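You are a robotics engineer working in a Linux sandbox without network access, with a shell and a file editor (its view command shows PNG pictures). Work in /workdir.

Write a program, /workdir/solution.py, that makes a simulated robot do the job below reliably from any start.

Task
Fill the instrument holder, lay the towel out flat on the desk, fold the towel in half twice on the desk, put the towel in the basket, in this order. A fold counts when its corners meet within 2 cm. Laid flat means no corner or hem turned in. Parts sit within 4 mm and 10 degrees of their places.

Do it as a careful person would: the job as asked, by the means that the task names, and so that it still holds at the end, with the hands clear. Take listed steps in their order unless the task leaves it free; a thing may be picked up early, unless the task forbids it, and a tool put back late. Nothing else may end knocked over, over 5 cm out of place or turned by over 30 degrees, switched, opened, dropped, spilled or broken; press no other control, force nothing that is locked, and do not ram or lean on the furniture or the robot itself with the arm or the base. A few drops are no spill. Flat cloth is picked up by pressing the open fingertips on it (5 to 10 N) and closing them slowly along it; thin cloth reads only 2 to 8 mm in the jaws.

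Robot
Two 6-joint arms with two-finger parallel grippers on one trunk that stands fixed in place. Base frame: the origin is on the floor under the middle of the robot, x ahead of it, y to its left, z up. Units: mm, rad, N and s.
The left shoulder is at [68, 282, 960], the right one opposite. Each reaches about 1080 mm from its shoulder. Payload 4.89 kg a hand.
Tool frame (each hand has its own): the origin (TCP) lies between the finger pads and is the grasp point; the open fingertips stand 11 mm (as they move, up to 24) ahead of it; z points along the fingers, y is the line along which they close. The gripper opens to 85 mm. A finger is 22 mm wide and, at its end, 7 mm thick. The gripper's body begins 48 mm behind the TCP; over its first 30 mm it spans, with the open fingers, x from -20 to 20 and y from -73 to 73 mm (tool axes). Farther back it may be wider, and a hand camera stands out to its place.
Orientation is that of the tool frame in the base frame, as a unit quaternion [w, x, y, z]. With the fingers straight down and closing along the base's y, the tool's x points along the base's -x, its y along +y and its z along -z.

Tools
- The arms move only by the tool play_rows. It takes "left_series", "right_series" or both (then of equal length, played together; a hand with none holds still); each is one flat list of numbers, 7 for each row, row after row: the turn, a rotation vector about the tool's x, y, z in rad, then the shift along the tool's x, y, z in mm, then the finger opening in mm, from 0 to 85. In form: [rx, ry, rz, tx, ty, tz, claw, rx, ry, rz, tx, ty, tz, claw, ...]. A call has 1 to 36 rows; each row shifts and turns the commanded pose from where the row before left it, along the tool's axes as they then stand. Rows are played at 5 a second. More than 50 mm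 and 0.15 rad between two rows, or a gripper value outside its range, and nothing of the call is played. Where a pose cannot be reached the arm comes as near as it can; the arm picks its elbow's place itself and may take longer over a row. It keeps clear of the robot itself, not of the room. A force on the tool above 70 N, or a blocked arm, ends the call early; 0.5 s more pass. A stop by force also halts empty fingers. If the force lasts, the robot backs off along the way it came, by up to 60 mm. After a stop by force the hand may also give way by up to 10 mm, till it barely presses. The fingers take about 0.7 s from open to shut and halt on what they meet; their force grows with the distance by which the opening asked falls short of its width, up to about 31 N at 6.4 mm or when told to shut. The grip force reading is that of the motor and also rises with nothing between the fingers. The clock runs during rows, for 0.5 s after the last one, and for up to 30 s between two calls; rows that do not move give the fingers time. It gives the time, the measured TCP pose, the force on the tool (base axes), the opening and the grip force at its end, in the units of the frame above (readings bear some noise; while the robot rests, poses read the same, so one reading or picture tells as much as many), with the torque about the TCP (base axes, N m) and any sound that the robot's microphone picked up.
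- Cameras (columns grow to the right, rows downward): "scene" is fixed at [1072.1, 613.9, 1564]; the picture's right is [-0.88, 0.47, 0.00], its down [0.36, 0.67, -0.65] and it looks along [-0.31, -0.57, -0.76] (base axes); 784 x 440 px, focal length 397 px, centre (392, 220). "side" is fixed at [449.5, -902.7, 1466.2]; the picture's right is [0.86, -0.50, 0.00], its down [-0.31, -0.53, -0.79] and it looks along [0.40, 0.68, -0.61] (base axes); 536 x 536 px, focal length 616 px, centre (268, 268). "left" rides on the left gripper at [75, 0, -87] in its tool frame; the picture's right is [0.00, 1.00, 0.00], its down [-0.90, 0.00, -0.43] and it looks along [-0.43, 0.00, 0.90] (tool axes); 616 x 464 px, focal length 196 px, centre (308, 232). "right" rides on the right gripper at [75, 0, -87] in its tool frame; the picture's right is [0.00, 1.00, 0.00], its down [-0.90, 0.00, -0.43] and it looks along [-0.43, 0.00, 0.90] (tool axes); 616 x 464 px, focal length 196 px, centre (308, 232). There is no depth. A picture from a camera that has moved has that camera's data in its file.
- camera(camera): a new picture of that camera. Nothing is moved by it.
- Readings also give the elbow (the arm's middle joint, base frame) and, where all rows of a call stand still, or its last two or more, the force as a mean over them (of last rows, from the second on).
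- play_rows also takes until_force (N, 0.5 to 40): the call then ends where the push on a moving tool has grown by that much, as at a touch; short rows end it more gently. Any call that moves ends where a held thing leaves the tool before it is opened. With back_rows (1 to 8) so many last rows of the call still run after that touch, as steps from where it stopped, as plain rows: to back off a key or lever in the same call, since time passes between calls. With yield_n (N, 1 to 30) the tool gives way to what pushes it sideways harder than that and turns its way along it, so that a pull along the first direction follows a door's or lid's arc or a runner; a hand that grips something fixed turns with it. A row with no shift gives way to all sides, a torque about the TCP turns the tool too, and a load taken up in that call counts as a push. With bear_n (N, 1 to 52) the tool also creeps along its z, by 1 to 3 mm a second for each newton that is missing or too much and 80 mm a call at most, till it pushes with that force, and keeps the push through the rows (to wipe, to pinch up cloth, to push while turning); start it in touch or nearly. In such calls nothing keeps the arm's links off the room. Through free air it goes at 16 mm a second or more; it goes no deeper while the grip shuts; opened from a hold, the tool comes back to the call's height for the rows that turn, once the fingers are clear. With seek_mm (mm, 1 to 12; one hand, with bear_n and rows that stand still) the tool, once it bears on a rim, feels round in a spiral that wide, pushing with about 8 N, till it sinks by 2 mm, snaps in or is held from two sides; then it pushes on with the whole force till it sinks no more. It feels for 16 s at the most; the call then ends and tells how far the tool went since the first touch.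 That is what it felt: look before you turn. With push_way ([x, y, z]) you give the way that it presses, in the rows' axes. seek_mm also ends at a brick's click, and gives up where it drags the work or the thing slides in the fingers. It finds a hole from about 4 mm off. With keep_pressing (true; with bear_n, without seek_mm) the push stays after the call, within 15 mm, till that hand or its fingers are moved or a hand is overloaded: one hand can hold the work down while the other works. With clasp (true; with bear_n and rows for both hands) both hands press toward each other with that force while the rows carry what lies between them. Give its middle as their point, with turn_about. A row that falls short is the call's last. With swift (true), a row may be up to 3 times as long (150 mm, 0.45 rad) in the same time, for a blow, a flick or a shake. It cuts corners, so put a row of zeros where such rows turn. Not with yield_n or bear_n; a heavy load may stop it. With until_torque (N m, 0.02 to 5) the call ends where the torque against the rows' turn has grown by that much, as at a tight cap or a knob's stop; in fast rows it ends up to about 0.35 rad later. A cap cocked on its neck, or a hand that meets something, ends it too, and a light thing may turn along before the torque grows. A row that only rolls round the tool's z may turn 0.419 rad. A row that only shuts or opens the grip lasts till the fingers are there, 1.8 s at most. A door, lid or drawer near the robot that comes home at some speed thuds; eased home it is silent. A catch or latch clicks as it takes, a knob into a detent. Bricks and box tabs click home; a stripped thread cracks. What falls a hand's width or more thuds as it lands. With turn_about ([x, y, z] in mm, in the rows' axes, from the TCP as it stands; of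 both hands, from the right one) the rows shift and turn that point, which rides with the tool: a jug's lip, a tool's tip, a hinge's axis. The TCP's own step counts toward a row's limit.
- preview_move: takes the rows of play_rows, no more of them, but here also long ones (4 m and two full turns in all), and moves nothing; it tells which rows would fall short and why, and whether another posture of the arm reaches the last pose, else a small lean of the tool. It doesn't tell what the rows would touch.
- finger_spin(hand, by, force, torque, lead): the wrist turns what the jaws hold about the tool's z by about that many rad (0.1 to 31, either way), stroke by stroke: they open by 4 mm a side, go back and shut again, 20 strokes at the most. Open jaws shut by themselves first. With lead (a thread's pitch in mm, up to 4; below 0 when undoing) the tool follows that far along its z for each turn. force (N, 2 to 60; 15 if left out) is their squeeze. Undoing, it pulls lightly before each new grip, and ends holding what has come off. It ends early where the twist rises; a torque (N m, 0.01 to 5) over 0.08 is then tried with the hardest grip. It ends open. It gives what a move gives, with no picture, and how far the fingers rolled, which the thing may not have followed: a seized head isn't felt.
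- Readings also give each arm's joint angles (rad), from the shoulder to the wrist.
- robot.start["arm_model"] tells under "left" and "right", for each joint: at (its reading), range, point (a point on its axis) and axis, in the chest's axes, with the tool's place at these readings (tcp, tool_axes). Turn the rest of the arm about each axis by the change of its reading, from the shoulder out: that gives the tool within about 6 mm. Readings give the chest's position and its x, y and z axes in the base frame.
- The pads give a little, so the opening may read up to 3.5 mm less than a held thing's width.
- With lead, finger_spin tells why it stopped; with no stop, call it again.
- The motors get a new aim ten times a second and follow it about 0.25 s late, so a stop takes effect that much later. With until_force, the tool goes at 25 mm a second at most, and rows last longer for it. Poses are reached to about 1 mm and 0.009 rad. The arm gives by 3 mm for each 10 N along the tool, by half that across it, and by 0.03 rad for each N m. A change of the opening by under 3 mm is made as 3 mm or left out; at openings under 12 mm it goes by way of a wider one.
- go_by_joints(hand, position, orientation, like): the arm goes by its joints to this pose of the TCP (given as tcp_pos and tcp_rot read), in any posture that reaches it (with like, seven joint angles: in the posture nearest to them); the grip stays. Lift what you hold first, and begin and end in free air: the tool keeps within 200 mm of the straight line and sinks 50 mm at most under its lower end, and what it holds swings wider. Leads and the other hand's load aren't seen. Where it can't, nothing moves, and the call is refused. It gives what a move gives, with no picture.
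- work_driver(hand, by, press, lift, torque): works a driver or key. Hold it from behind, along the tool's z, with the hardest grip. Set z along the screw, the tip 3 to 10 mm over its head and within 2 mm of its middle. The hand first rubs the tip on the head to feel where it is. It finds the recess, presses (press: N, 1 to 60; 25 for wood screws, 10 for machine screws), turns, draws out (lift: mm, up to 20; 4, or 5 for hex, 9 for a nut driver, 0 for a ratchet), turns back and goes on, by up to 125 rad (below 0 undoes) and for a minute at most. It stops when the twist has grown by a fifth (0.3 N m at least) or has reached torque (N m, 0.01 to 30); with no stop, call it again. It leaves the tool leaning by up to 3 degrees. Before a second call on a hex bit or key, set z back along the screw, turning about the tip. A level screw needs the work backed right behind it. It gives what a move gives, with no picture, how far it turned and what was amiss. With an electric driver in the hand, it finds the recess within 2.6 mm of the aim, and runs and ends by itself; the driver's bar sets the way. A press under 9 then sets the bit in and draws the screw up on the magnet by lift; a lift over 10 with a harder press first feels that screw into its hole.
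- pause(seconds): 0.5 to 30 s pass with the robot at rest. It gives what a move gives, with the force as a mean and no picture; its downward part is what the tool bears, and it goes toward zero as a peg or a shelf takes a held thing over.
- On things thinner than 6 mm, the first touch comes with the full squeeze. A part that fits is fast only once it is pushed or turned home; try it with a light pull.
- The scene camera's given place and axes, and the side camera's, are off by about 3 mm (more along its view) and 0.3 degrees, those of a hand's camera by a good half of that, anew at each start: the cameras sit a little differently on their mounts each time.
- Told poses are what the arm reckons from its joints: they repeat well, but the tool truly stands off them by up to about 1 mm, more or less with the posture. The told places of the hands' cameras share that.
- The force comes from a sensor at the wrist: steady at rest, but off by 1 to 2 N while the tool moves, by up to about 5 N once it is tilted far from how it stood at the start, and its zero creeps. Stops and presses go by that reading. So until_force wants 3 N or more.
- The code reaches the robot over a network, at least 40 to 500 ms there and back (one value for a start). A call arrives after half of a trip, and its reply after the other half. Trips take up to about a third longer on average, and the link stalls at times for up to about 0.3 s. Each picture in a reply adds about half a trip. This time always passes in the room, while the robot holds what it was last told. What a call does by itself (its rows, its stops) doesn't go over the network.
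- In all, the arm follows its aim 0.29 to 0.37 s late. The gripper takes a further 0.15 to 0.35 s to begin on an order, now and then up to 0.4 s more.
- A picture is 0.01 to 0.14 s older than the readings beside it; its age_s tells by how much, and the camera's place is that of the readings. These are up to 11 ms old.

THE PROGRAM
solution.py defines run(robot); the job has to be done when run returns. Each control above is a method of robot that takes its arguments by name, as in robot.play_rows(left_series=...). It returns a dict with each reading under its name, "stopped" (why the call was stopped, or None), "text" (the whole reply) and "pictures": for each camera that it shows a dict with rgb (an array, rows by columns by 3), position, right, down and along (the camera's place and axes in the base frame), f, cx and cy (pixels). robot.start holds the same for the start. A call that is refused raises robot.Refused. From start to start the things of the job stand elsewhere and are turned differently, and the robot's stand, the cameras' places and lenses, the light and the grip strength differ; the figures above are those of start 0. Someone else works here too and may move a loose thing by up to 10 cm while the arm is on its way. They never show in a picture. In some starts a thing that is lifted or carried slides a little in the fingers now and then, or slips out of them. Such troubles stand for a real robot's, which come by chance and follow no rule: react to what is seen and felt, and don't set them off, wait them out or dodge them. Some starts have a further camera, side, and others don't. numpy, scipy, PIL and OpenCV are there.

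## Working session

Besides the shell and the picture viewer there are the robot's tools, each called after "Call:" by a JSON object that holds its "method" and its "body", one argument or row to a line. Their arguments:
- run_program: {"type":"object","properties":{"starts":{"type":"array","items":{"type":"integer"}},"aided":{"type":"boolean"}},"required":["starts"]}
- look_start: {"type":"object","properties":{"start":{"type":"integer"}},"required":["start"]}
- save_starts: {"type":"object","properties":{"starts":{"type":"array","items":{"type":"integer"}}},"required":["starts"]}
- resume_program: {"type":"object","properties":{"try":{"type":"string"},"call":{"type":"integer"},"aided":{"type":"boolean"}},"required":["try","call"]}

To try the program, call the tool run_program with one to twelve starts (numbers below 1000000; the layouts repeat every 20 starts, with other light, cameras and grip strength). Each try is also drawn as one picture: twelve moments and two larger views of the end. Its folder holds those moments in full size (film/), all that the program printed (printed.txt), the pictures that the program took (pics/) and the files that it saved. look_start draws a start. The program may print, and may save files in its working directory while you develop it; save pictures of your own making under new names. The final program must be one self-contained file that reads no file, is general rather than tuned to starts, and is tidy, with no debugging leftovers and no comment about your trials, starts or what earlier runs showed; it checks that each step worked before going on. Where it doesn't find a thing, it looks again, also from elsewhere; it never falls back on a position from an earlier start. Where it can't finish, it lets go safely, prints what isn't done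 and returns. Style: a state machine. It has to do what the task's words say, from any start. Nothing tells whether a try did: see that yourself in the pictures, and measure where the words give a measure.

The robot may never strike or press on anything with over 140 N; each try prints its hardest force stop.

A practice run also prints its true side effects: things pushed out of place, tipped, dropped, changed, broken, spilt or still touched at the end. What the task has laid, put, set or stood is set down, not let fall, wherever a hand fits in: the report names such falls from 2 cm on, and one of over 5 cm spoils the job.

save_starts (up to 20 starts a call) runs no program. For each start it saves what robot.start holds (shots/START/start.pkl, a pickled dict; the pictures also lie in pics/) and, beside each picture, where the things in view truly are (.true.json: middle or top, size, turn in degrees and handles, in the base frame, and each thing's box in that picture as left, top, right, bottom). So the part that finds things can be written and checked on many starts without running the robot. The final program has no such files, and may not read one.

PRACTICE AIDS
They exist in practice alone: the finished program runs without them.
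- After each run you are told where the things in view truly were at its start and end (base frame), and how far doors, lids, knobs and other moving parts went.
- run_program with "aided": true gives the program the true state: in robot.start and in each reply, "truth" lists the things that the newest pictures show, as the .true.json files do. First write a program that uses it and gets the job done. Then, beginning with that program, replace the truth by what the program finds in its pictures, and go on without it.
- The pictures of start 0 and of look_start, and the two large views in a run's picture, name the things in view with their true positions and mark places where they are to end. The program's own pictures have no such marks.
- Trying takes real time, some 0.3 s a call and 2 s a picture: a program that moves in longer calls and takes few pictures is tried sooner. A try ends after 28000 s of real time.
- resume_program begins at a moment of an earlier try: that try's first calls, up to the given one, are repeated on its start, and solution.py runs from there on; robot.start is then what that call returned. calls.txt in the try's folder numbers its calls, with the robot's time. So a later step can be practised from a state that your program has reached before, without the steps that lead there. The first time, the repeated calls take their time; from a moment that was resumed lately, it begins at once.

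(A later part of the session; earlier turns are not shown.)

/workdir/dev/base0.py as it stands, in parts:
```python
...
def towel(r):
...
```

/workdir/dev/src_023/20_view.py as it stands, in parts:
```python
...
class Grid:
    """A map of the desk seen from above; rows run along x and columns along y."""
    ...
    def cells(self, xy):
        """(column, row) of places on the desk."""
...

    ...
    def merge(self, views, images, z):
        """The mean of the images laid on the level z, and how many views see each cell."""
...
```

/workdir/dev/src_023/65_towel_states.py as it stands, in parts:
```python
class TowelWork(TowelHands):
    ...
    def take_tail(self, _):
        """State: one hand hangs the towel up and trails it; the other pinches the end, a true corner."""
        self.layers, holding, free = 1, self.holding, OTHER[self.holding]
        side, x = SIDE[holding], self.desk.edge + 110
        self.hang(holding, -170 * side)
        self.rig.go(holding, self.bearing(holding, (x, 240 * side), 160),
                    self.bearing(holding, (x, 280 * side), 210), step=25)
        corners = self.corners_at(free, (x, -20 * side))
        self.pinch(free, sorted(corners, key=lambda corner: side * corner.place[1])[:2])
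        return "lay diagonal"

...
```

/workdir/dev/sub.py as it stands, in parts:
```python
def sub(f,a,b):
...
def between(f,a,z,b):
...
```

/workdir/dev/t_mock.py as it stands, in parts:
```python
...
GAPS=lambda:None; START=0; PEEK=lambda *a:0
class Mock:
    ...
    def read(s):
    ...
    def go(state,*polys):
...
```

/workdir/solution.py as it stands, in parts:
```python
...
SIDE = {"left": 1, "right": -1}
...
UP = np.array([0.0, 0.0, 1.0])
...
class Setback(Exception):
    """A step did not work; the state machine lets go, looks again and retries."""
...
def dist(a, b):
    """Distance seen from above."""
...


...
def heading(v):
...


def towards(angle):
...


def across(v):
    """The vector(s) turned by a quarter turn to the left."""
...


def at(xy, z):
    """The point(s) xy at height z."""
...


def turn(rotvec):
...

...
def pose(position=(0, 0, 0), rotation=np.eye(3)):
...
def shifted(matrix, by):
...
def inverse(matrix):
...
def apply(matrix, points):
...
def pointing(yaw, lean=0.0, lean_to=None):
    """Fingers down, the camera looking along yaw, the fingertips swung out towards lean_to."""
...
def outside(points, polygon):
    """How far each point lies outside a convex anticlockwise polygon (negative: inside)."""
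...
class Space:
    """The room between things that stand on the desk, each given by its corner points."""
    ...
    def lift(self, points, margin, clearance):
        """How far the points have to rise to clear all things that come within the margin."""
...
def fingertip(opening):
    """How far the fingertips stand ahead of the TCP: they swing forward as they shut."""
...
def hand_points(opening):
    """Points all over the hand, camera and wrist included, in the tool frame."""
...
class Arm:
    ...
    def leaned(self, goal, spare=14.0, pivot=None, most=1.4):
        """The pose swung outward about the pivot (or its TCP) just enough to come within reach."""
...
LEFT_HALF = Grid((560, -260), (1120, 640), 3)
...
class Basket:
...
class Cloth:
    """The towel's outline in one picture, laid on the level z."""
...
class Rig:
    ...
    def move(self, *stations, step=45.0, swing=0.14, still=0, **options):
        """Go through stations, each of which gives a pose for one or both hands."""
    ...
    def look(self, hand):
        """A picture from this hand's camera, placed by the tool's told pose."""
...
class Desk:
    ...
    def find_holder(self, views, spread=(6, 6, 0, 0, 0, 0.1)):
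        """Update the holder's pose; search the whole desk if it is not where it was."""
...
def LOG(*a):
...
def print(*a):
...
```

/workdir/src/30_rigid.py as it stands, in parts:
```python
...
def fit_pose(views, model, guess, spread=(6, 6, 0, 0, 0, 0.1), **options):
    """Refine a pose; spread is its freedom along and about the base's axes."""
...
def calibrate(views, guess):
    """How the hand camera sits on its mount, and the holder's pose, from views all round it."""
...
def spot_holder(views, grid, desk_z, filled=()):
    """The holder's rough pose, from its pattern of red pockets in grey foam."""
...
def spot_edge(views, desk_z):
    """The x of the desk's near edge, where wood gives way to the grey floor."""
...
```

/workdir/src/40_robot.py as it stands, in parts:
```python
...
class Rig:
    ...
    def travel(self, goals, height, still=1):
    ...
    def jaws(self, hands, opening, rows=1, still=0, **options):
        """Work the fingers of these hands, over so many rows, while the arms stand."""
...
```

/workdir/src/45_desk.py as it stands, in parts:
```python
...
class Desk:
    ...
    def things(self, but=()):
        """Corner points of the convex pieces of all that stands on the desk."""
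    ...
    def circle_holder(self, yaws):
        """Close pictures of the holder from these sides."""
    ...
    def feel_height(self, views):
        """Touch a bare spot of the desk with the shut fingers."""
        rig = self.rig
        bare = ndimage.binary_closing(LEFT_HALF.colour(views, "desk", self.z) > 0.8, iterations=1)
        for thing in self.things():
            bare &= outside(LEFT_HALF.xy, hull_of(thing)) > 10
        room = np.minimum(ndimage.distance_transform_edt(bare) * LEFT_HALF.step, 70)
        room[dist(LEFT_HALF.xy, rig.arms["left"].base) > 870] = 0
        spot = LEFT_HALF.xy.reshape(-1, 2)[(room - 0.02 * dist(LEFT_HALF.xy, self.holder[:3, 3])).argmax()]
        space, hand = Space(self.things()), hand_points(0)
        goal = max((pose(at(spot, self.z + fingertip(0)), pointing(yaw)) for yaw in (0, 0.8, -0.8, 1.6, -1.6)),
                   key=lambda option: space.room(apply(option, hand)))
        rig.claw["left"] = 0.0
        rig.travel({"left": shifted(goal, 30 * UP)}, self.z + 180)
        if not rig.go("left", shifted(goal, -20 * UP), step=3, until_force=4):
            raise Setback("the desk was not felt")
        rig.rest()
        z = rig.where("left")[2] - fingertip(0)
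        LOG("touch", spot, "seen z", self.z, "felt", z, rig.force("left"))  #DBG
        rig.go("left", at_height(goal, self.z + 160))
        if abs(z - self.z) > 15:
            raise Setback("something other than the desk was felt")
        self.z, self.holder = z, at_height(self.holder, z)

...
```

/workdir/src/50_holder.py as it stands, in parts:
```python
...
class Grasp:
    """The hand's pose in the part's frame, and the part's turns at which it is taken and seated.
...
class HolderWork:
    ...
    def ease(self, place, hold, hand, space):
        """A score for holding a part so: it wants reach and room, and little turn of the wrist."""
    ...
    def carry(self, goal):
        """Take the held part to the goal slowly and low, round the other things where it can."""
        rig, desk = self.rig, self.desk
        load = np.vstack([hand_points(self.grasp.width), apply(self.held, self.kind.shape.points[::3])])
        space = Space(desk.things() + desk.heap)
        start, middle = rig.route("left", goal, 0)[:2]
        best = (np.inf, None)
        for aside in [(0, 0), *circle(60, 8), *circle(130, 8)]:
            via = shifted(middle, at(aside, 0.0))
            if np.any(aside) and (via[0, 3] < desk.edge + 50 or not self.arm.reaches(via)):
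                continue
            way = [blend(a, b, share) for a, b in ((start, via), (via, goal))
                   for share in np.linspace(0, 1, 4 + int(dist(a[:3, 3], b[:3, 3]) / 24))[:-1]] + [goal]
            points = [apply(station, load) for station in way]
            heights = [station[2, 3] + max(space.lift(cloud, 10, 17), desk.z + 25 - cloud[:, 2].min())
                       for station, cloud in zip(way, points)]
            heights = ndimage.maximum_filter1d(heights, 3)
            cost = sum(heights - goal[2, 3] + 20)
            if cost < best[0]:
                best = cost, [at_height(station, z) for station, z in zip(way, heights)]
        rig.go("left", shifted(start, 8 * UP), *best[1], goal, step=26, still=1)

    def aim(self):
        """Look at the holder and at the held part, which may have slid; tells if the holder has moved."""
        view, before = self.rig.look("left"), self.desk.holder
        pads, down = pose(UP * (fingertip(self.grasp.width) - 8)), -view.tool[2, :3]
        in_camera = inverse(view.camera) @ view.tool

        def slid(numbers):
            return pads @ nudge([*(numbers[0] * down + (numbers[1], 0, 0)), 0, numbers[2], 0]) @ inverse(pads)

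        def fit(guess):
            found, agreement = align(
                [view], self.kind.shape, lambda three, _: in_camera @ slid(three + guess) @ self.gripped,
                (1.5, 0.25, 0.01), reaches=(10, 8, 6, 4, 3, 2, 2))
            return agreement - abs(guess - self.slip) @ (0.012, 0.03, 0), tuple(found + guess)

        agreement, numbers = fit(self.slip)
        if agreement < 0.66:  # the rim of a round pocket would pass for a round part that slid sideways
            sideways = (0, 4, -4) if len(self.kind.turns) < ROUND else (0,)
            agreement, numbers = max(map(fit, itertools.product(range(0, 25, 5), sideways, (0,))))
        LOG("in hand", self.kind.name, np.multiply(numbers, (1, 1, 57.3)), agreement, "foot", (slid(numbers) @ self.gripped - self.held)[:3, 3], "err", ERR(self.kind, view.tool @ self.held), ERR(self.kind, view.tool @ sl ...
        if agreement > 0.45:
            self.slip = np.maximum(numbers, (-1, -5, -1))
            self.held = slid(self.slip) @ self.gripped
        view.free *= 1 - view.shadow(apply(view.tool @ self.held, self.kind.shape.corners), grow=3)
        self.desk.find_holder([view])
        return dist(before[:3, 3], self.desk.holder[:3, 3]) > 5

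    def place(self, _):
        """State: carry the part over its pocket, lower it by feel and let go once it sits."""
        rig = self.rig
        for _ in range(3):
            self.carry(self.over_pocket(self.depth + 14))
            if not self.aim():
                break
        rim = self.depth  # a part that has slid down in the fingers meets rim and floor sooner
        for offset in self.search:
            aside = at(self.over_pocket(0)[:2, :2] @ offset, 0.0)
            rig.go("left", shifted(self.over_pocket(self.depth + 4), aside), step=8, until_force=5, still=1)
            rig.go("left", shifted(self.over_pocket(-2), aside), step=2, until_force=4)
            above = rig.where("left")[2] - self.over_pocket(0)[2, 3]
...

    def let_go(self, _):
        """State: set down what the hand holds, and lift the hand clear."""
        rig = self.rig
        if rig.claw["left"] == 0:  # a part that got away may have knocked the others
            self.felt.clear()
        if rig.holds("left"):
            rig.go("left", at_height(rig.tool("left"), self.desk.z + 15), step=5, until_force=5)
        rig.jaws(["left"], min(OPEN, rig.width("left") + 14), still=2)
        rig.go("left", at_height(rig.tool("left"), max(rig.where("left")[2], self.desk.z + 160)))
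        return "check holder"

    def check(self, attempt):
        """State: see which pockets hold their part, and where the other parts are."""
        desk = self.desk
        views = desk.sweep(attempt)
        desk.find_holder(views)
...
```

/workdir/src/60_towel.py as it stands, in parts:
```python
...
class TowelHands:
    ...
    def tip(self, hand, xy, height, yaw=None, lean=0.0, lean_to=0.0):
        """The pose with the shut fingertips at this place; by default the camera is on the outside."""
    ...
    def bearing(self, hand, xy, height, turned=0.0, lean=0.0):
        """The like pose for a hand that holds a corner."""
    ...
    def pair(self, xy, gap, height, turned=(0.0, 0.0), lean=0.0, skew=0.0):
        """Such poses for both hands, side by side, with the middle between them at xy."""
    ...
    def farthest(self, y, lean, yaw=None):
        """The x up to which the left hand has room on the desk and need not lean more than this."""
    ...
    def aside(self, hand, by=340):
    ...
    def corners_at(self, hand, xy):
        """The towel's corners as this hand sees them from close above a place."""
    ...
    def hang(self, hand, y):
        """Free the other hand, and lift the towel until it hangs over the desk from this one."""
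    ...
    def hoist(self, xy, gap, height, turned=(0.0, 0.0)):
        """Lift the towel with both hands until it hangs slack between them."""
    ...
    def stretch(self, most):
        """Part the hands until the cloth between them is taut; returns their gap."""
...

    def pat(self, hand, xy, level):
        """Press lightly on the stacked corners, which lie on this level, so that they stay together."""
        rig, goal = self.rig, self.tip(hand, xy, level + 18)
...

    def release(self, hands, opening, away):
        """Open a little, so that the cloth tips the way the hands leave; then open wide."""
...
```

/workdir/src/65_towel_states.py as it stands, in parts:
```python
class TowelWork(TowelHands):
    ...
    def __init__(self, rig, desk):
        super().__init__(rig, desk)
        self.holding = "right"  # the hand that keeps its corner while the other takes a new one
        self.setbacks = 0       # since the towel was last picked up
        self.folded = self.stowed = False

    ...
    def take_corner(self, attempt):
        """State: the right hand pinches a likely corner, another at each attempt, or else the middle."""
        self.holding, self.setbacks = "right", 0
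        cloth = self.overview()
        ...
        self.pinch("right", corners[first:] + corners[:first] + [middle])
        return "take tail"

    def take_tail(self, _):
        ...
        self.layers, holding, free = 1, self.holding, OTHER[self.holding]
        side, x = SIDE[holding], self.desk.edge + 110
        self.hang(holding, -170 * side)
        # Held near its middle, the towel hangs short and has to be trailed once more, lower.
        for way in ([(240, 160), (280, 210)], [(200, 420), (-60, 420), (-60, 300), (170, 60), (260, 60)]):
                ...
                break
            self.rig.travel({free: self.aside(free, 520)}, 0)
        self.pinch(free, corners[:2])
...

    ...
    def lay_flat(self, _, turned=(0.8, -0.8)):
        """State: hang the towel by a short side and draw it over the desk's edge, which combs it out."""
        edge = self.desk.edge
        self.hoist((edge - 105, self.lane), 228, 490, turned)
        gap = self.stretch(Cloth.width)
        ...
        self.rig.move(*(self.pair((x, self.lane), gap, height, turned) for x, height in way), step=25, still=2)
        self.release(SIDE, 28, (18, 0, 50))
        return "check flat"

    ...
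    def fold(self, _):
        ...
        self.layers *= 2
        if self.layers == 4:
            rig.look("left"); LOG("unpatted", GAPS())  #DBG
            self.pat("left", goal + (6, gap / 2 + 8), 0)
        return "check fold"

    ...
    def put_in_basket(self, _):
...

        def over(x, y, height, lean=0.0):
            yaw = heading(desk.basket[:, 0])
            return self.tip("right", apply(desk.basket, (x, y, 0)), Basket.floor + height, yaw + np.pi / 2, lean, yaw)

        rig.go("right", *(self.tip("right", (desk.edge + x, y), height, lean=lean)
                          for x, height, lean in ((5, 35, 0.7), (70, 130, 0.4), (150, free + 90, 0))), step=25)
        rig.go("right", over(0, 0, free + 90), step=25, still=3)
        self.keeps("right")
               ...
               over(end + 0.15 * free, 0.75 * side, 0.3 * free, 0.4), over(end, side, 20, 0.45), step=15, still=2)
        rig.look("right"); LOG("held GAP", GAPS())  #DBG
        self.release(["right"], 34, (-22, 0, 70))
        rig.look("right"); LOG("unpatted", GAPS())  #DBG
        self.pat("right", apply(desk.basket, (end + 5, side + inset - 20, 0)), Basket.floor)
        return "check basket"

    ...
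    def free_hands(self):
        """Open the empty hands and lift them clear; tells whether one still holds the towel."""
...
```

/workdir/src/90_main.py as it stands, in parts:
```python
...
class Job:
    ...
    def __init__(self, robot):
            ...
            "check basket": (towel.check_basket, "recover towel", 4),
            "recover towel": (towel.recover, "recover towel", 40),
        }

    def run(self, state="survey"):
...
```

```bash
cd /workdir; cp -r src dev/src_025; cat > dev/ed.py <<'E'
exec(open('/workdir/dev/sub.py').read())
T,S,H,M='src/60_towel.py','src/65_towel_states.py','src/50_holder.py','src/90_main.py'
between(T,'    def pat(self','    def release(','')
sub(S,'''        if self.layers == 4:
            rig.look("left"); LOG("unpatted", GAPS())  #DBG
            self.pat("left", goal + (6, gap / 2 + 8), 0)
''','')
sub(S,'''        rig.look("right"); LOG("held GAP", GAPS())  #DBG
''','')
sub(S,'''        rig.look("right"); LOG("unpatted", GAPS())  #DBG
        self.pat("right", apply(desk.basket, (end + 5, side + inset - 20, 0)), Basket.floor)
''','')
# restart after repeated poor holds
sub(S,'''        self.setbacks = 0       # since the towel was last picked up
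''','''        self.setbacks = self.tails = 0  # since the towel was last picked up
''')
sub(S,'''        self.holding = "right"  # the hand that keeps''','''        self.holding = "right"          # the hand that keeps''')
sub(S,'''self.holding, self.setbacks = "right", 0''','''self.holding, self.setbacks, self.tails = "right", 0, 0''')
sub(S,'''        self.hang(holding, -170 * side)
''','''        self.tails += 1
        self.hang(holding, -170 * side)
''')
sub(S,'''            return "take tail"
        rig.move(self.pair((edge - 105, left[1] - 230), gap, 70), still=3)''','''            return "take tail" if self.tails < 5 else "set towel down"
        rig.move(self.pair((edge - 105, left[1] - 230), gap, 70), still=3)''')
between(S,'    def let_go(self, _):',None,'''    def let_go(self, _):
        """State: set the towel down on the desk if a hand holds it, so as to start afresh."""
        if self.free_hands():
            hand, edge = self.holding, self.desk.edge
            self.hang(hand, self.lane)
            self.rig.go(hand, self.bearing(hand, (edge + 150, self.lane), 300),
                        self.bearing(hand, (edge + 330, self.lane), 30), step=25)
            self.release([hand], 40, (0, 0, 120))
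        return "find basket"

    def recover(self, _):
        """State: go on from a hold that is left, unless that has failed before."""
        self.setbacks, self.folded = self.setbacks + 1, False
        return "take tail" if self.setbacks == 1 and self.free_hands() else "set towel down"
''')
sub(M,'''            "recover towel": (towel.recover, "recover towel", 40),
''','''            "recover towel": (towel.recover, "recover towel", 40),
            "set towel down": (towel.let_go, "set towel down", 30),
''')
# a part that has turned in the fingers
sub(H,'''        best = (np.inf, None)
        for aside in''','''        clearance = max(17, self.kind.shape.height - self.kind.tip_level - 3 - self.slip[0])  # it may slide down
        best = (np.inf, None)
        for aside in''')
sub(H,"space.lift(cloud, 10, 17)","space.lift(cloud, 10, clearance)")
sub(H,'''        self.desk.find_holder([view])
        return dist''','''        self.desk.find_holder([view])
        if agreement < 0.3:
            self.held = slid((15, 0, 0)) @ self.gripped
            raise Setback("the %s has turned in the fingers" % self.kind.name)
        return dist''')
E
python3 dev/ed.py; cd dev; python3 build.py final; awk 'length>110' ../solution.py | wc -l; awk 'length>115{print FILENAME": "FNR": "length}' ../solution.py; cat t_mock.py; python3 -m pyflakes ../solution.py 2>&1 | head
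```

```text
1884 lines
24
../solution.py: 1563: 117
../solution.py: 1760: 118
exec(open('/workdir/dev/lib.py').read())
S=pickle.load(open('/workdir/shots/0/start.pkl','rb'))
GAPS=lambda:None; START=0; PEEK=lambda *a:0
class Mock:
    class Refused(Exception): pass
    def __init__(s):
        s.start=S; s.T={}; s.w=dict.fromkeys(SIDE,85.); s.t=0; s.poly=None; s.lean={h:0 for h in SIDE}; s.arms={h:Arm(S,h) for h in SIDE}; s.roll={h:0 for h in SIDE}; s.near=1e9
        for h in SIDE:
            w,x,y,z=S[h+'_tcp_rot']; s.T[h]=pose(S[h+'_tcp_pos'],Rotation.from_quat([x,y,z,w]).as_matrix())
    def read(s):
        r={'stopped':None,'clock':s.t}
        for h in SIDE:
            x,y,z,w=Rotation.from_matrix(s.T[h][:3,:3]).as_quat(); r.update({h+'_tcp_rot':[w,x,y,z],h+'_tcp_pos':s.T[h][:3,3].copy(),h+'_grip_width':s.w[h],h+'_force':[0,0,0]})
        return r
    def pause(s,seconds): return s.read()
    def play_rows(s,**k):
        R={h:np.reshape(k[h+'_series'],(-1,7)) for h in SIDE if h+'_series' in k}
        for i in range(len(next(iter(R.values())))):
            s.t+=.2
            for h in R:
                r=R[h][i]; assert np.linalg.norm(r[:3])<.15 and np.linalg.norm(r[3:6])<50,r
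                s.T[h]=s.T[h]@pose(r[3:6],turn(r[:3])); s.w[h]=max(r[6],2.5*w.layers)+.1; assert 0<=r[6]<=85
                s.lean[h]=max(s.lean[h],np.arccos(min(1,-s.T[h][2,2]))); s.roll[h]=max(s.roll[h],abs(s.arms[h].posture(s.T[h])[1]))
            a,b=(apply(s.T[h],hand_points(s.w[h])[::3]) for h in SIDE); s.near=min(s.near,np.linalg.norm(a[:,None]-b,axis=2).min())
        s.t+=.8; return s.read()
    def camera(s,camera):
        T=s.T[camera]; p=dict(position=apply(T,[75,0,-87]),right=T[:3,:3]@[0,1,0],down=T[:3,:3]@unit([-.9,0,-.43]),along=T[:3,:3]@unit([-.43,0,.9]),f=196,cx=308,cy=232,rgb=np.zeros((464,616,3),np.uint8)+np.uint8([150,115,70]))
        poly=s.poly.pop(0) if len(s.poly)>1 else s.poly[0]
        cv2.fillPoly(p['rgb'],[View(p).project(at(along_outline(np.array(poly,float),10)[0],744)).clip(-5000,5000).astype(np.int32)],(140,45,55)); return {'pictures':{camera:p}}
def rect(x0,x1,y0,y1,a=0):
    P=np.array([[x0,y0],[x1,y0],[x1,y1],[x0,y1]],float); return (P-P.mean(0))@turn(UP*a)[:2,:2].T+P.mean(0)
for yh,yb in ((1,-365),(200,-315)):
    m=Mock(); J=Job(m); w=J.towel; d=J.desk; d.edge=594.; d.holder=upright((880,yh+101),740,0); d.basket=upright((790,yb-105),740,0); d.find_basket=lambda v:None; spot_edge=lambda *a:594.
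    FLAPS=lambda *a:None; LOG=lambda *a:None
    def go(state,*polys):
        m.poly=list(polys) or [rect(700,900,-250,-100)]; t=m.t; m.lean={h:0 for h in SIDE}; m.roll=dict(m.lean); m.near=1e9
        try: n=J.states[state][0](0) if state in J.states else J.give_up('x')
        except Setback as e: n='SETBACK %s'%e
        print(state,'->',n,'%.0f s'%(m.t-t),'lean',np.array([*m.lean.values()]),'roll',np.array([*m.roll.values()]),'near %.0f'%m.near)
    go('find basket'); L=w.lane; go('take corner',rect(700,900,-250,-100,.3)); go('take tail',[(700,90),(630,0),(640,-200),(760,-200),(770,0)])
    for t in (0,):
        CLOSE=lambda *a:0; w.yaw['right']=np.pi/2; go('lay diagonal'); yl=w.fingers('left')[1]
        go('take neighbour',[(760,yl),(660,yl-230),(990,yl-470)])
        go("lay flat")
    go('check flat',rect(570,990,L-149,L+149,.05),rect(598,1048,L-149,L+149))
    go('turn over',rect(598,1048,L-149,L+149),rect(579,1024,L-149,L+149))
    go('fold',rect(598,1048,L-149,L+149),rect(579,1024,L-149,L+149),rect(650,880,L-149,L+149))
    go('check fold',rect(655,880,L-149,L+149))
    go('fold',rect(655,880,L-149,L+149),rect(610,908,L-112,L+112,.1),rect(577,872,L-112,L+112),rect(700,850,L-112,L+112))
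    go('put in basket',rect(700,850,L-112,L+112),rect(640,865,L-75,L+75,.1),rect(574,799,L-75,L+75))
    go('check basket',rect(680,905,yb-180,yb-30)); w.rig.claw.update(left=0,right=0); go('give up'); go('recover towel')
    m.t=0; d.filled={0,1,2,3,4,5}; J.holder.is_home(1); print('home',m.t)
python3.13: No module named pyflakes
```

```bash
cd /workdir/dev; awk 'length>110{print FNR": "length": "$0}' ../solution.py; sed -i "s/go('give up'); go('recover towel')/go('give up'); go('recover towel'); go('set towel down')/" t_mock.py; python3 t_mock.py 2>&1 | tail -20
```

```text
463: 113:                       @ pose(rotation=turn([end * np.pi, 0, 0])) for end in range(ends) for k in range(symmetry)]
724: 111:         if part.score > 0.55 and part.kind in wanted and all(dist(part.middle, other) > 28 for other in taken):
906: 112:             steps = [inverse(a) @ b for hand, path in paths.items() for a, b in zip([start[hand]] + path, path)]
1021: 113:             place, agreement = fit_pose(views, model, spot_holder(views, LEFT_HALF, self.z, self.filled), spread)
1050: 111:         goal = max((pose(at(spot, self.z + fingertip(0)), pointing(yaw)) for yaw in (0, 0.8, -0.8, 1.6, -1.6)),
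1071: 112:         mount, holder, agreement = calibrate(views[1:2] + self.circle_holder((1.5, 0, -1.5, -2.6)), self.holder)
1106: 111:         self.felt = set()                # numbers of the parts that were felt to stand on their pocket's floor
1130: 115:                 hold = inverse(part.place) @ self.arm.leaned(above @ pose((6 - fingertip(width)) * UP), pivot=spot)
1131: 112:                 yield self.ease(part.place, hold, hand_points(opening), space) - 22, Grasp(hold, width, opening)
1213: 113:         clearance = max(17, self.kind.shape.height - self.kind.tip_level - 3 - self.slip[0])  # it may slide down
1374: 111:         return {hand: self.bearing(hand, xy + side * gap / 2 * across(towards(skew)), height, own + skew, lean)
1530: 112:                          for share, more in ((0.2, 0), (0.35, 12), (0.45, 24), (0.55, 36), (0.75, 36), (1, 36))]
1561: 111:         rig.travel({"right": self.tip("right", (desk.edge + 150 + 60 * yaw, self.lane - 100), height - 30)}, 0)
1563: 117:         rig.mount["right"] = inverse(view.told) @ shifted(view.camera, (desk.edge - spot_edge([view], desk.z), 0, 0))
1570: 112:         corners = cloth.corners() if self.layers == 1 else []  # folded, it opens only if taken by its top layer
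1584: 111:             self.rig.go(holding, *(self.bearing(holding, (x, y * side), height) for y, height in way), step=25)
1585: 111:             corners = sorted(self.corners_at(free, (x, -20 * side)), key=lambda corner: side * corner.place[1])
1635: 114:         end = min(self.farthest(self.lane + gap / 2, 0.5, self.yaw["left"] + turned[0]), edge + Cloth.length - 16)
1638: 111:         self.rig.move(*(self.pair((x, self.lane), gap, height, turned) for x, height in way), step=25, still=2)
1687: 112:             radius = max([r for r in range(60, 130, 5) if outside(middle + r * way, corners) < -22], default=60)
1760: 118:             return self.tip("right", apply(desk.basket, (x, y, 0)), Basket.floor + height, yaw + np.pi / 2, lean, yaw)
1763: 111:                           for x, height, lean in ((5, 35, 0.7), (70, 130, 0.4), (150, free + 90, 0))), step=25)
1771: 114:                over(end + 0.15 * free, 0.75 * side, 0.3 * free, 0.4), over(end, side, 20, 0.45), step=15, still=2)
1880: 111:         print("Gave up at '%s'. Not done: %s." % (state, "; ".join(step for step in steps if not steps[step])))
set towel down -> find basket 22 s lean [0.  0.1] roll [1.65 1.72] near 365
home 7.200000000000002
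find basket -> take corner 9 s lean [0. 0.] roll [0.   1.43] near 364
take corner -> take tail 13 s lean [0. 0.] roll [1.51 2.57] near 176
take tail -> lay diagonal 29 s lean [0.  0.6] roll [1.76 2.56] near 144
lay diagonal -> take neighbour 25 s lean [0.   0.12] roll [1.4 1.7] near 201
take neighbour -> lay flat 13 s lean [0.  0.1] roll [0.   1.58] near 96
lay flat -> check flat 23 s lean [0.5  0.28] roll [1.39 0.73] near 81
check flat -> fold 17 s lean [0.6  0.38] roll [1.51 1.5 ] near 77
turn over -> check flat 43 s lean [1.05 1.05] roll [1.51 1.53] near 69
fold -> check fold 35 s lean [1.05 1.05] roll [1.51 1.53] near 94
check fold -> fold 3 s lean [0. 0.] roll [1.51 1.5 ] near 99
fold -> check fold 49 s lean [1.05 1.05] roll [2.02 2.23] near 24
put in basket -> check basket 57 s lean [0.2  1.05] roll [2.02 2.23] near 24
check basket -> check holder 2 s lean [0.   0.45] roll [0.   1.74] near 457
Gave up at 'x'. Not done: fill the holder; lay the towel flat and fold it twice; check it all once more.
give up -> None 15 s lean [0 0] roll [1.51 0.  ] near 457
recover towel -> take tail 3 s lean [0 0] roll [1.51 0.  ] near 457
set towel down -> find basket 21 s lean [0.  0.2] roll [1.76 1.64] near 335
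home 6.800000000000002
```

```bash
cd /workdir; cat > dev/ed.py <<'E'
exec(open('/workdir/dev/sub.py').read())
R,B,D,T,S,H,M='src/30_rigid.py','src/40_robot.py','src/45_desk.py','src/60_towel.py','src/65_towel_states.py','src/50_holder.py','src/90_main.py'
sub(R,'''@ pose(rotation=turn([end * np.pi, 0, 0])) for end in''','''@ pose(rotation=turn([end * np.pi, 0, 0]))
                      for end in''')
sub(R,'''        if part.score > 0.55 and part.kind in wanted and all(dist(part.middle, other) > 28 for other in taken):
''','''        apart = all(dist(part.middle, other) > 28 for other in taken)
        if part.score > 0.55 and part.kind in wanted and apart:
''')
sub(B,'''paths.items() for a, b in zip([start''','''paths.items()
                     for a, b in zip([start''')
sub(D,'''            place, agreement = fit_pose(views, model, spot_holder(views, LEFT_HALF, self.z, self.filled), spread)
''','''            guess = spot_holder(views, LEFT_HALF, self.z, self.filled)
            place, agreement = fit_pose(views, model, guess, spread)
''')
sub(D,'''        space, hand = Space(self.things()), hand_points(0)
        goal = max((pose(at(spot, self.z + fingertip(0)), pointing(yaw))''','''        space, hand, spot = Space(self.things()), hand_points(0), at(spot, self.z + fingertip(0))
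        goal = max((pose(spot, pointing(yaw))''')
sub(D,'''        mount, holder, agreement = calibrate(views[1:2] + self.circle_holder((1.5, 0, -1.5, -2.6)), self.holder)
''','''        near = self.circle_holder((1.5, 0, -1.5, -2.6))
        mount, holder, agreement = calibrate(views[1:2] + near, self.holder)
''')
sub(H,"# numbers of the parts that were felt to stand on their pocket's floor","# numbers of the parts felt to stand on their pocket's floor")
sub(H,'''                hold = inverse(part.place) @ self.arm.leaned(above @ pose((6 - fingertip(width)) * UP), pivot=spot)
                yield self.ease(part.place, hold, hand_points(opening), space) - 22, Grasp(hold, width, opening)
''','''                goal = self.arm.leaned(above @ pose((6 - fingertip(width)) * UP), pivot=spot)
                grasp = Grasp(inverse(part.place) @ goal, width, opening)
                yield self.ease(part.place, grasp.hold, hand_points(opening), space) - 22, grasp
''')
sub(H,'''        clearance = max(17, self.kind.shape.height - self.kind.tip_level - 3 - self.slip[0])  # it may slide down
''','''        may_slide = self.kind.shape.height - self.kind.tip_level - 3 - self.slip[0]
''')
sub(H,'''            heights = [station[2, 3] + max(space.lift(cloud, 10, clearance), desk.z + 25 - cloud[:, 2].min())
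''','''            heights = [station[2, 3] + max(space.lift(cloud, 10, max(may_slide, 17)),
                                           desk.z + 25 - cloud[:, 2].min())
''')
sub(T,'''        return {hand: self.bearing(hand, xy + side * gap / 2 * across(towards(skew)), height, own + skew, lean)
''','''        half = gap / 2 * across(towards(skew))
        return {hand: self.bearing(hand, xy + side * half, height, own + skew, lean)
''')
sub(T,'''        rig = self.rig
        rig.jaws(hands, opening, still=1)
''','''        rig, rows = self.rig, ((0.2, 0), (0.35, 12), (0.45, 24), (0.55, 36), (0.75, 36), (1, 36))
        rig.jaws(hands, opening, still=1)
''')
sub(T,'''for share, more in ((0.2, 0), (0.35, 12), (0.45, 24), (0.55, 36), (0.75, 36), (1, 36))]
                  for hand in hands})''','''for share, more in rows] for hand in hands})''')
sub(S,'''        rig.travel({"right": self.tip("right", (desk.edge + 150 + 60 * yaw, self.lane - 100), height - 30)}, 0)
''','''        above = self.tip("right", (desk.edge + 150 + 60 * yaw, self.lane - 100), height - 30)
        rig.travel({"right": above}, 0)
''')
sub(S,'''        rig.mount["right"] = inverse(view.told) @ shifted(view.camera, (desk.edge - spot_edge([view], desk.z), 0, 0))
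''','''        error = spot_edge([view], desk.z) - desk.edge
        rig.mount["right"] = inverse(view.told) @ shifted(view.camera, (-error, 0, 0))
''')
sub(S,'''        corners = cloth.corners() if self.layers == 1 else []  # folded, it opens only if taken by its top layer
''','''        # A folded towel falls open only if it is taken by its top layer.
        corners = cloth.corners() if self.layers == 1 else []
''')
sub(S,'''        side, x = SIDE[holding], self.desk.edge + 110
''','''        rig, side, x = self.rig, SIDE[holding], self.desk.edge + 110
''')
sub(S,'''            self.rig.go(holding, *(''','''            rig.go(holding, *(''')
sub(S,'''            corners = sorted(self.corners_at(free, (x, -20 * side)), key=lambda corner: side * corner.place[1])
''','''            corners = self.corners_at(free, (x, -20 * side))
            corners.sort(key=lambda corner: side * corner.place[1])
''')
sub(S,'''            self.rig.travel({free: self.aside(free, 520)}, 0)''','''            rig.travel({free: self.aside(free, 520)}, 0)''')
between(S,'''        edge = self.desk.edge
        self.hoist((edge - 105, self.lane), 228''','''        self.release(SIDE, 28''','''        rig, edge, yaw = self.rig, self.desk.edge, self.yaw["left"] + turned[0]
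        self.hoist((edge - 105, self.lane), 228, 490, turned)
        gap = self.stretch(Cloth.width)
        end = min(self.farthest(self.lane + gap / 2, 0.5, yaw), edge + Cloth.length - 16)
        rig.move(self.pair((edge - 105, self.lane), gap, 70, turned), still=3)
        way = ((edge, 50), (end - 180, 50), (end - 120, 45), (end - 60, 32), (end, 14))
        rig.move(*(self.pair((x, self.lane), gap, height, turned) for x, height in way), step=25, still=2)
''')
sub(S,'''radius = max([r for r in range(60, 130, 5) if outside(middle + r * way, corners) < -22], default=60)''','''radius = max([60] + [r for r in range(60, 130, 5) if outside(middle + r * way, corners) < -22])''')
sub(S,'''            yaw = heading(desk.basket[:, 0])
            return self.tip("right", apply(desk.basket, (x, y, 0)), Basket''','''            spot, yaw = apply(desk.basket, (x, y, 0)), heading(desk.basket[:, 0])
            return self.tip("right", spot, Basket''')
sub(S,'''        rig.go("right", *(self.tip("right", (desk.edge + x, y), height, lean=lean)
                          for x, height, lean in ((5, 35, 0.7), (70, 130, 0.4), (150, free + 90, 0))), step=25)
''','''        rise = [self.tip("right", (desk.edge + x, y), height, lean=lean)
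                for x, height, lean in ((5, 35, 0.7), (70, 130, 0.4), (150, free + 90, 0))]
        rig.go("right", *rise, step=25)
''')
sub(S,'''0.3 * free, 0.4), over(end, side, 20, 0.45), step''','''0.3 * free, 0.4),
               over(end, side, 20, 0.45), step''')
sub(M,'''        print("Gave up at '%s'. Not done: %s." % (state, "; ".join(step for step in steps if not steps[step])))
''','''        undone = "; ".join(step for step, done in steps.items() if not done)
        print("Gave up at '%s'. Not done: %s." % (state, undone))
''')
E
python3 dev/ed.py; cd dev; python3 build.py final; awk 'length>110{print FNR": "length": "$0}' ../solution.py; python3 t_mock.py 2>&1 | tail -19 | cut -c1-60; python3 - <<'E'
import ast,re
s=open('/workdir/solution.py').read(); t=ast.parse(s)
names={n.name for n in ast.walk(t) if isinstance(n,(ast.FunctionDef,ast.ClassDef))}
for n in names:
    if len(re.findall(r'\b%s\b'%n,s))<2: print('unused',n)
import builtins
defined={n.id for n in ast.walk(t) if isinstance(n,ast.Name) and isinstance(n.ctx,ast.Store)}|names|{a.arg for a in ast.walk(t) if isinstance(a,ast.arg)}|set(dir(builtins))
print({n.id for n in ast.walk(t) if isinstance(n,ast.Name)}-defined)
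attrs={n.attr for n in ast.walk(t) if isinstance(n,ast.Attribute) and isinstance(n.ctx,ast.Load)}
print([n for n in names if n not in attrs and n not in {m.id for m in ast.walk(t) if isinstance(m,ast.Name)}])
print({n.attr for n in ast.walk(t) if isinstance(n,ast.Attribute) and isinstance(n.ctx,ast.Store)}-attrs)
for n in ('cells','places'): print(n, re.findall(r'\.%s\('%n,s))
E
```

```text
1898 lines
home 7.200000000000002
find basket -> take corner 9 s lean [0. 0.] roll [0.   1.43]
take corner -> take tail 13 s lean [0. 0.] roll [1.51 2.57] 
take tail -> lay diagonal 29 s lean [0.  0.6] roll [1.76 2.5
lay diagonal -> take neighbour 25 s lean [0.   0.12] roll [1
take neighbour -> lay flat 13 s lean [0.  0.1] roll [0.   1.
lay flat -> check flat 23 s lean [0.5  0.28] roll [1.39 0.73
check flat -> fold 17 s lean [0.6  0.38] roll [1.51 1.5 ] ne
turn over -> check flat 43 s lean [1.05 1.05] roll [1.51 1.5
fold -> check fold 35 s lean [1.05 1.05] roll [1.51 1.53] ne
check fold -> fold 3 s lean [0. 0.] roll [1.51 1.5 ] near 99
fold -> check fold 49 s lean [1.05 1.05] roll [2.02 2.23] ne
put in basket -> check basket 57 s lean [0.2  1.05] roll [2.
check basket -> check holder 2 s lean [0.   0.45] roll [0.  
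Gave up at 'x'. Not done: fill the holder; lay the towel fla
give up -> None 15 s lean [0 0] roll [1.51 0.  ] near 457
recover towel -> take tail 3 s lean [0 0] roll [1.51 0.  ] n
set towel down -> find basket 21 s lean [0.  0.2] roll [1.76
home 6.800000000000002
{'Rotation', 'cv2', 'np', 'ndimage', 'ConvexHull', 'itertools', 'trouble'}
[]
set()
cells []
places []
```

```bash
cd /workdir; cat > dev/ed.py <<'E'
exec(open('/workdir/dev/sub.py').read())
between('src/20_view.py','    def cells(self','    def merge(','')
E
python3 dev/ed.py; cat dev/lib.py | head -30; cat >> dev/lib.py <<'E'
Grid.cells=lambda self,xy:((np.asarray(xy)[..., :2] - self.low) / self.step)[..., ::-1]
E
cd dev; python3 build.py final; python3 t_mock.py | tail -3; grep -n "DBG\|LOG\|truth\|pickle\|open(" ../solution.py
```

```text
import sys,glob,pickle,time,json,os
sys.path.insert(0,'/workdir/dev')
from mont import mont,load
LOG=print; ERR=lambda *a:None
for _f in sorted(glob.glob('/workdir/src/*.py')): exec(compile(open(_f).read(),_f,'exec'))
np.set_printoptions(precision=2,suppress=True,linewidth=170)
def P(f): return pickle.load(open(f,'rb'))
def V(f,mount=None):
    p=P(f); h=p['cam']
    if mount is None: mount=p.get('mount',np.eye(4))
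    if h in SIDE:
        s=p['state']; w,x,y,z=s[h+'_tcp_rot']
        if 'mount' not in p: p['position']=np.array(s[h+'_tcp_pos'])+Rotation.from_quat([x,y,z,w]).apply([75,0,-87.1])
        v=View(p,mount,pose(s[h+'_tcp_pos'],Rotation.from_quat([x,y,z,w]).as_matrix()),s[h+'_grip_width'])
    else: v=View(p)
    v.p=p; v.truth=p.get('truth') or []; v.bgr=np.ascontiguousarray(p['rgb'][:,:,::-1]); v.file=f; return v
def tpose(t): return upright(t['centre'],t['foot_top_z'][0],np.radians(t['yaw']))
def tr(v,n): return [t for t in v.truth if t['name']==n]
def draw(v,model,T,k=3,half=70,col=(255,0,255),c=None):
    pts,_=model.edges(apply(inverse(T),v.position)); uv=v.project(apply(T,pts))
    c=np.clip(uv.mean(0) if c is None else c,half,np.array(v.bgr.shape[1::-1])-half).astype(int)
    im=cv2.resize(v.bgr[c[1]-half:c[1]+half,c[0]-half:c[0]+half],None,fx=k,fy=k,interpolation=cv2.INTER_CUBIC)
    for q in (uv-c+half+.5)*k-.5: cv2.circle(im,tuple(int(x) for x in q.round()),0 if k<3 else 1,col,-1)
    return im
1891 lines
recover towel -> take tail 3 s lean [0 0] roll [1.51 0.  ] near 457
set towel down -> find basket 21 s lean [0.  0.2] roll [1.76 1.64] near 335
home 6.800000000000002
```

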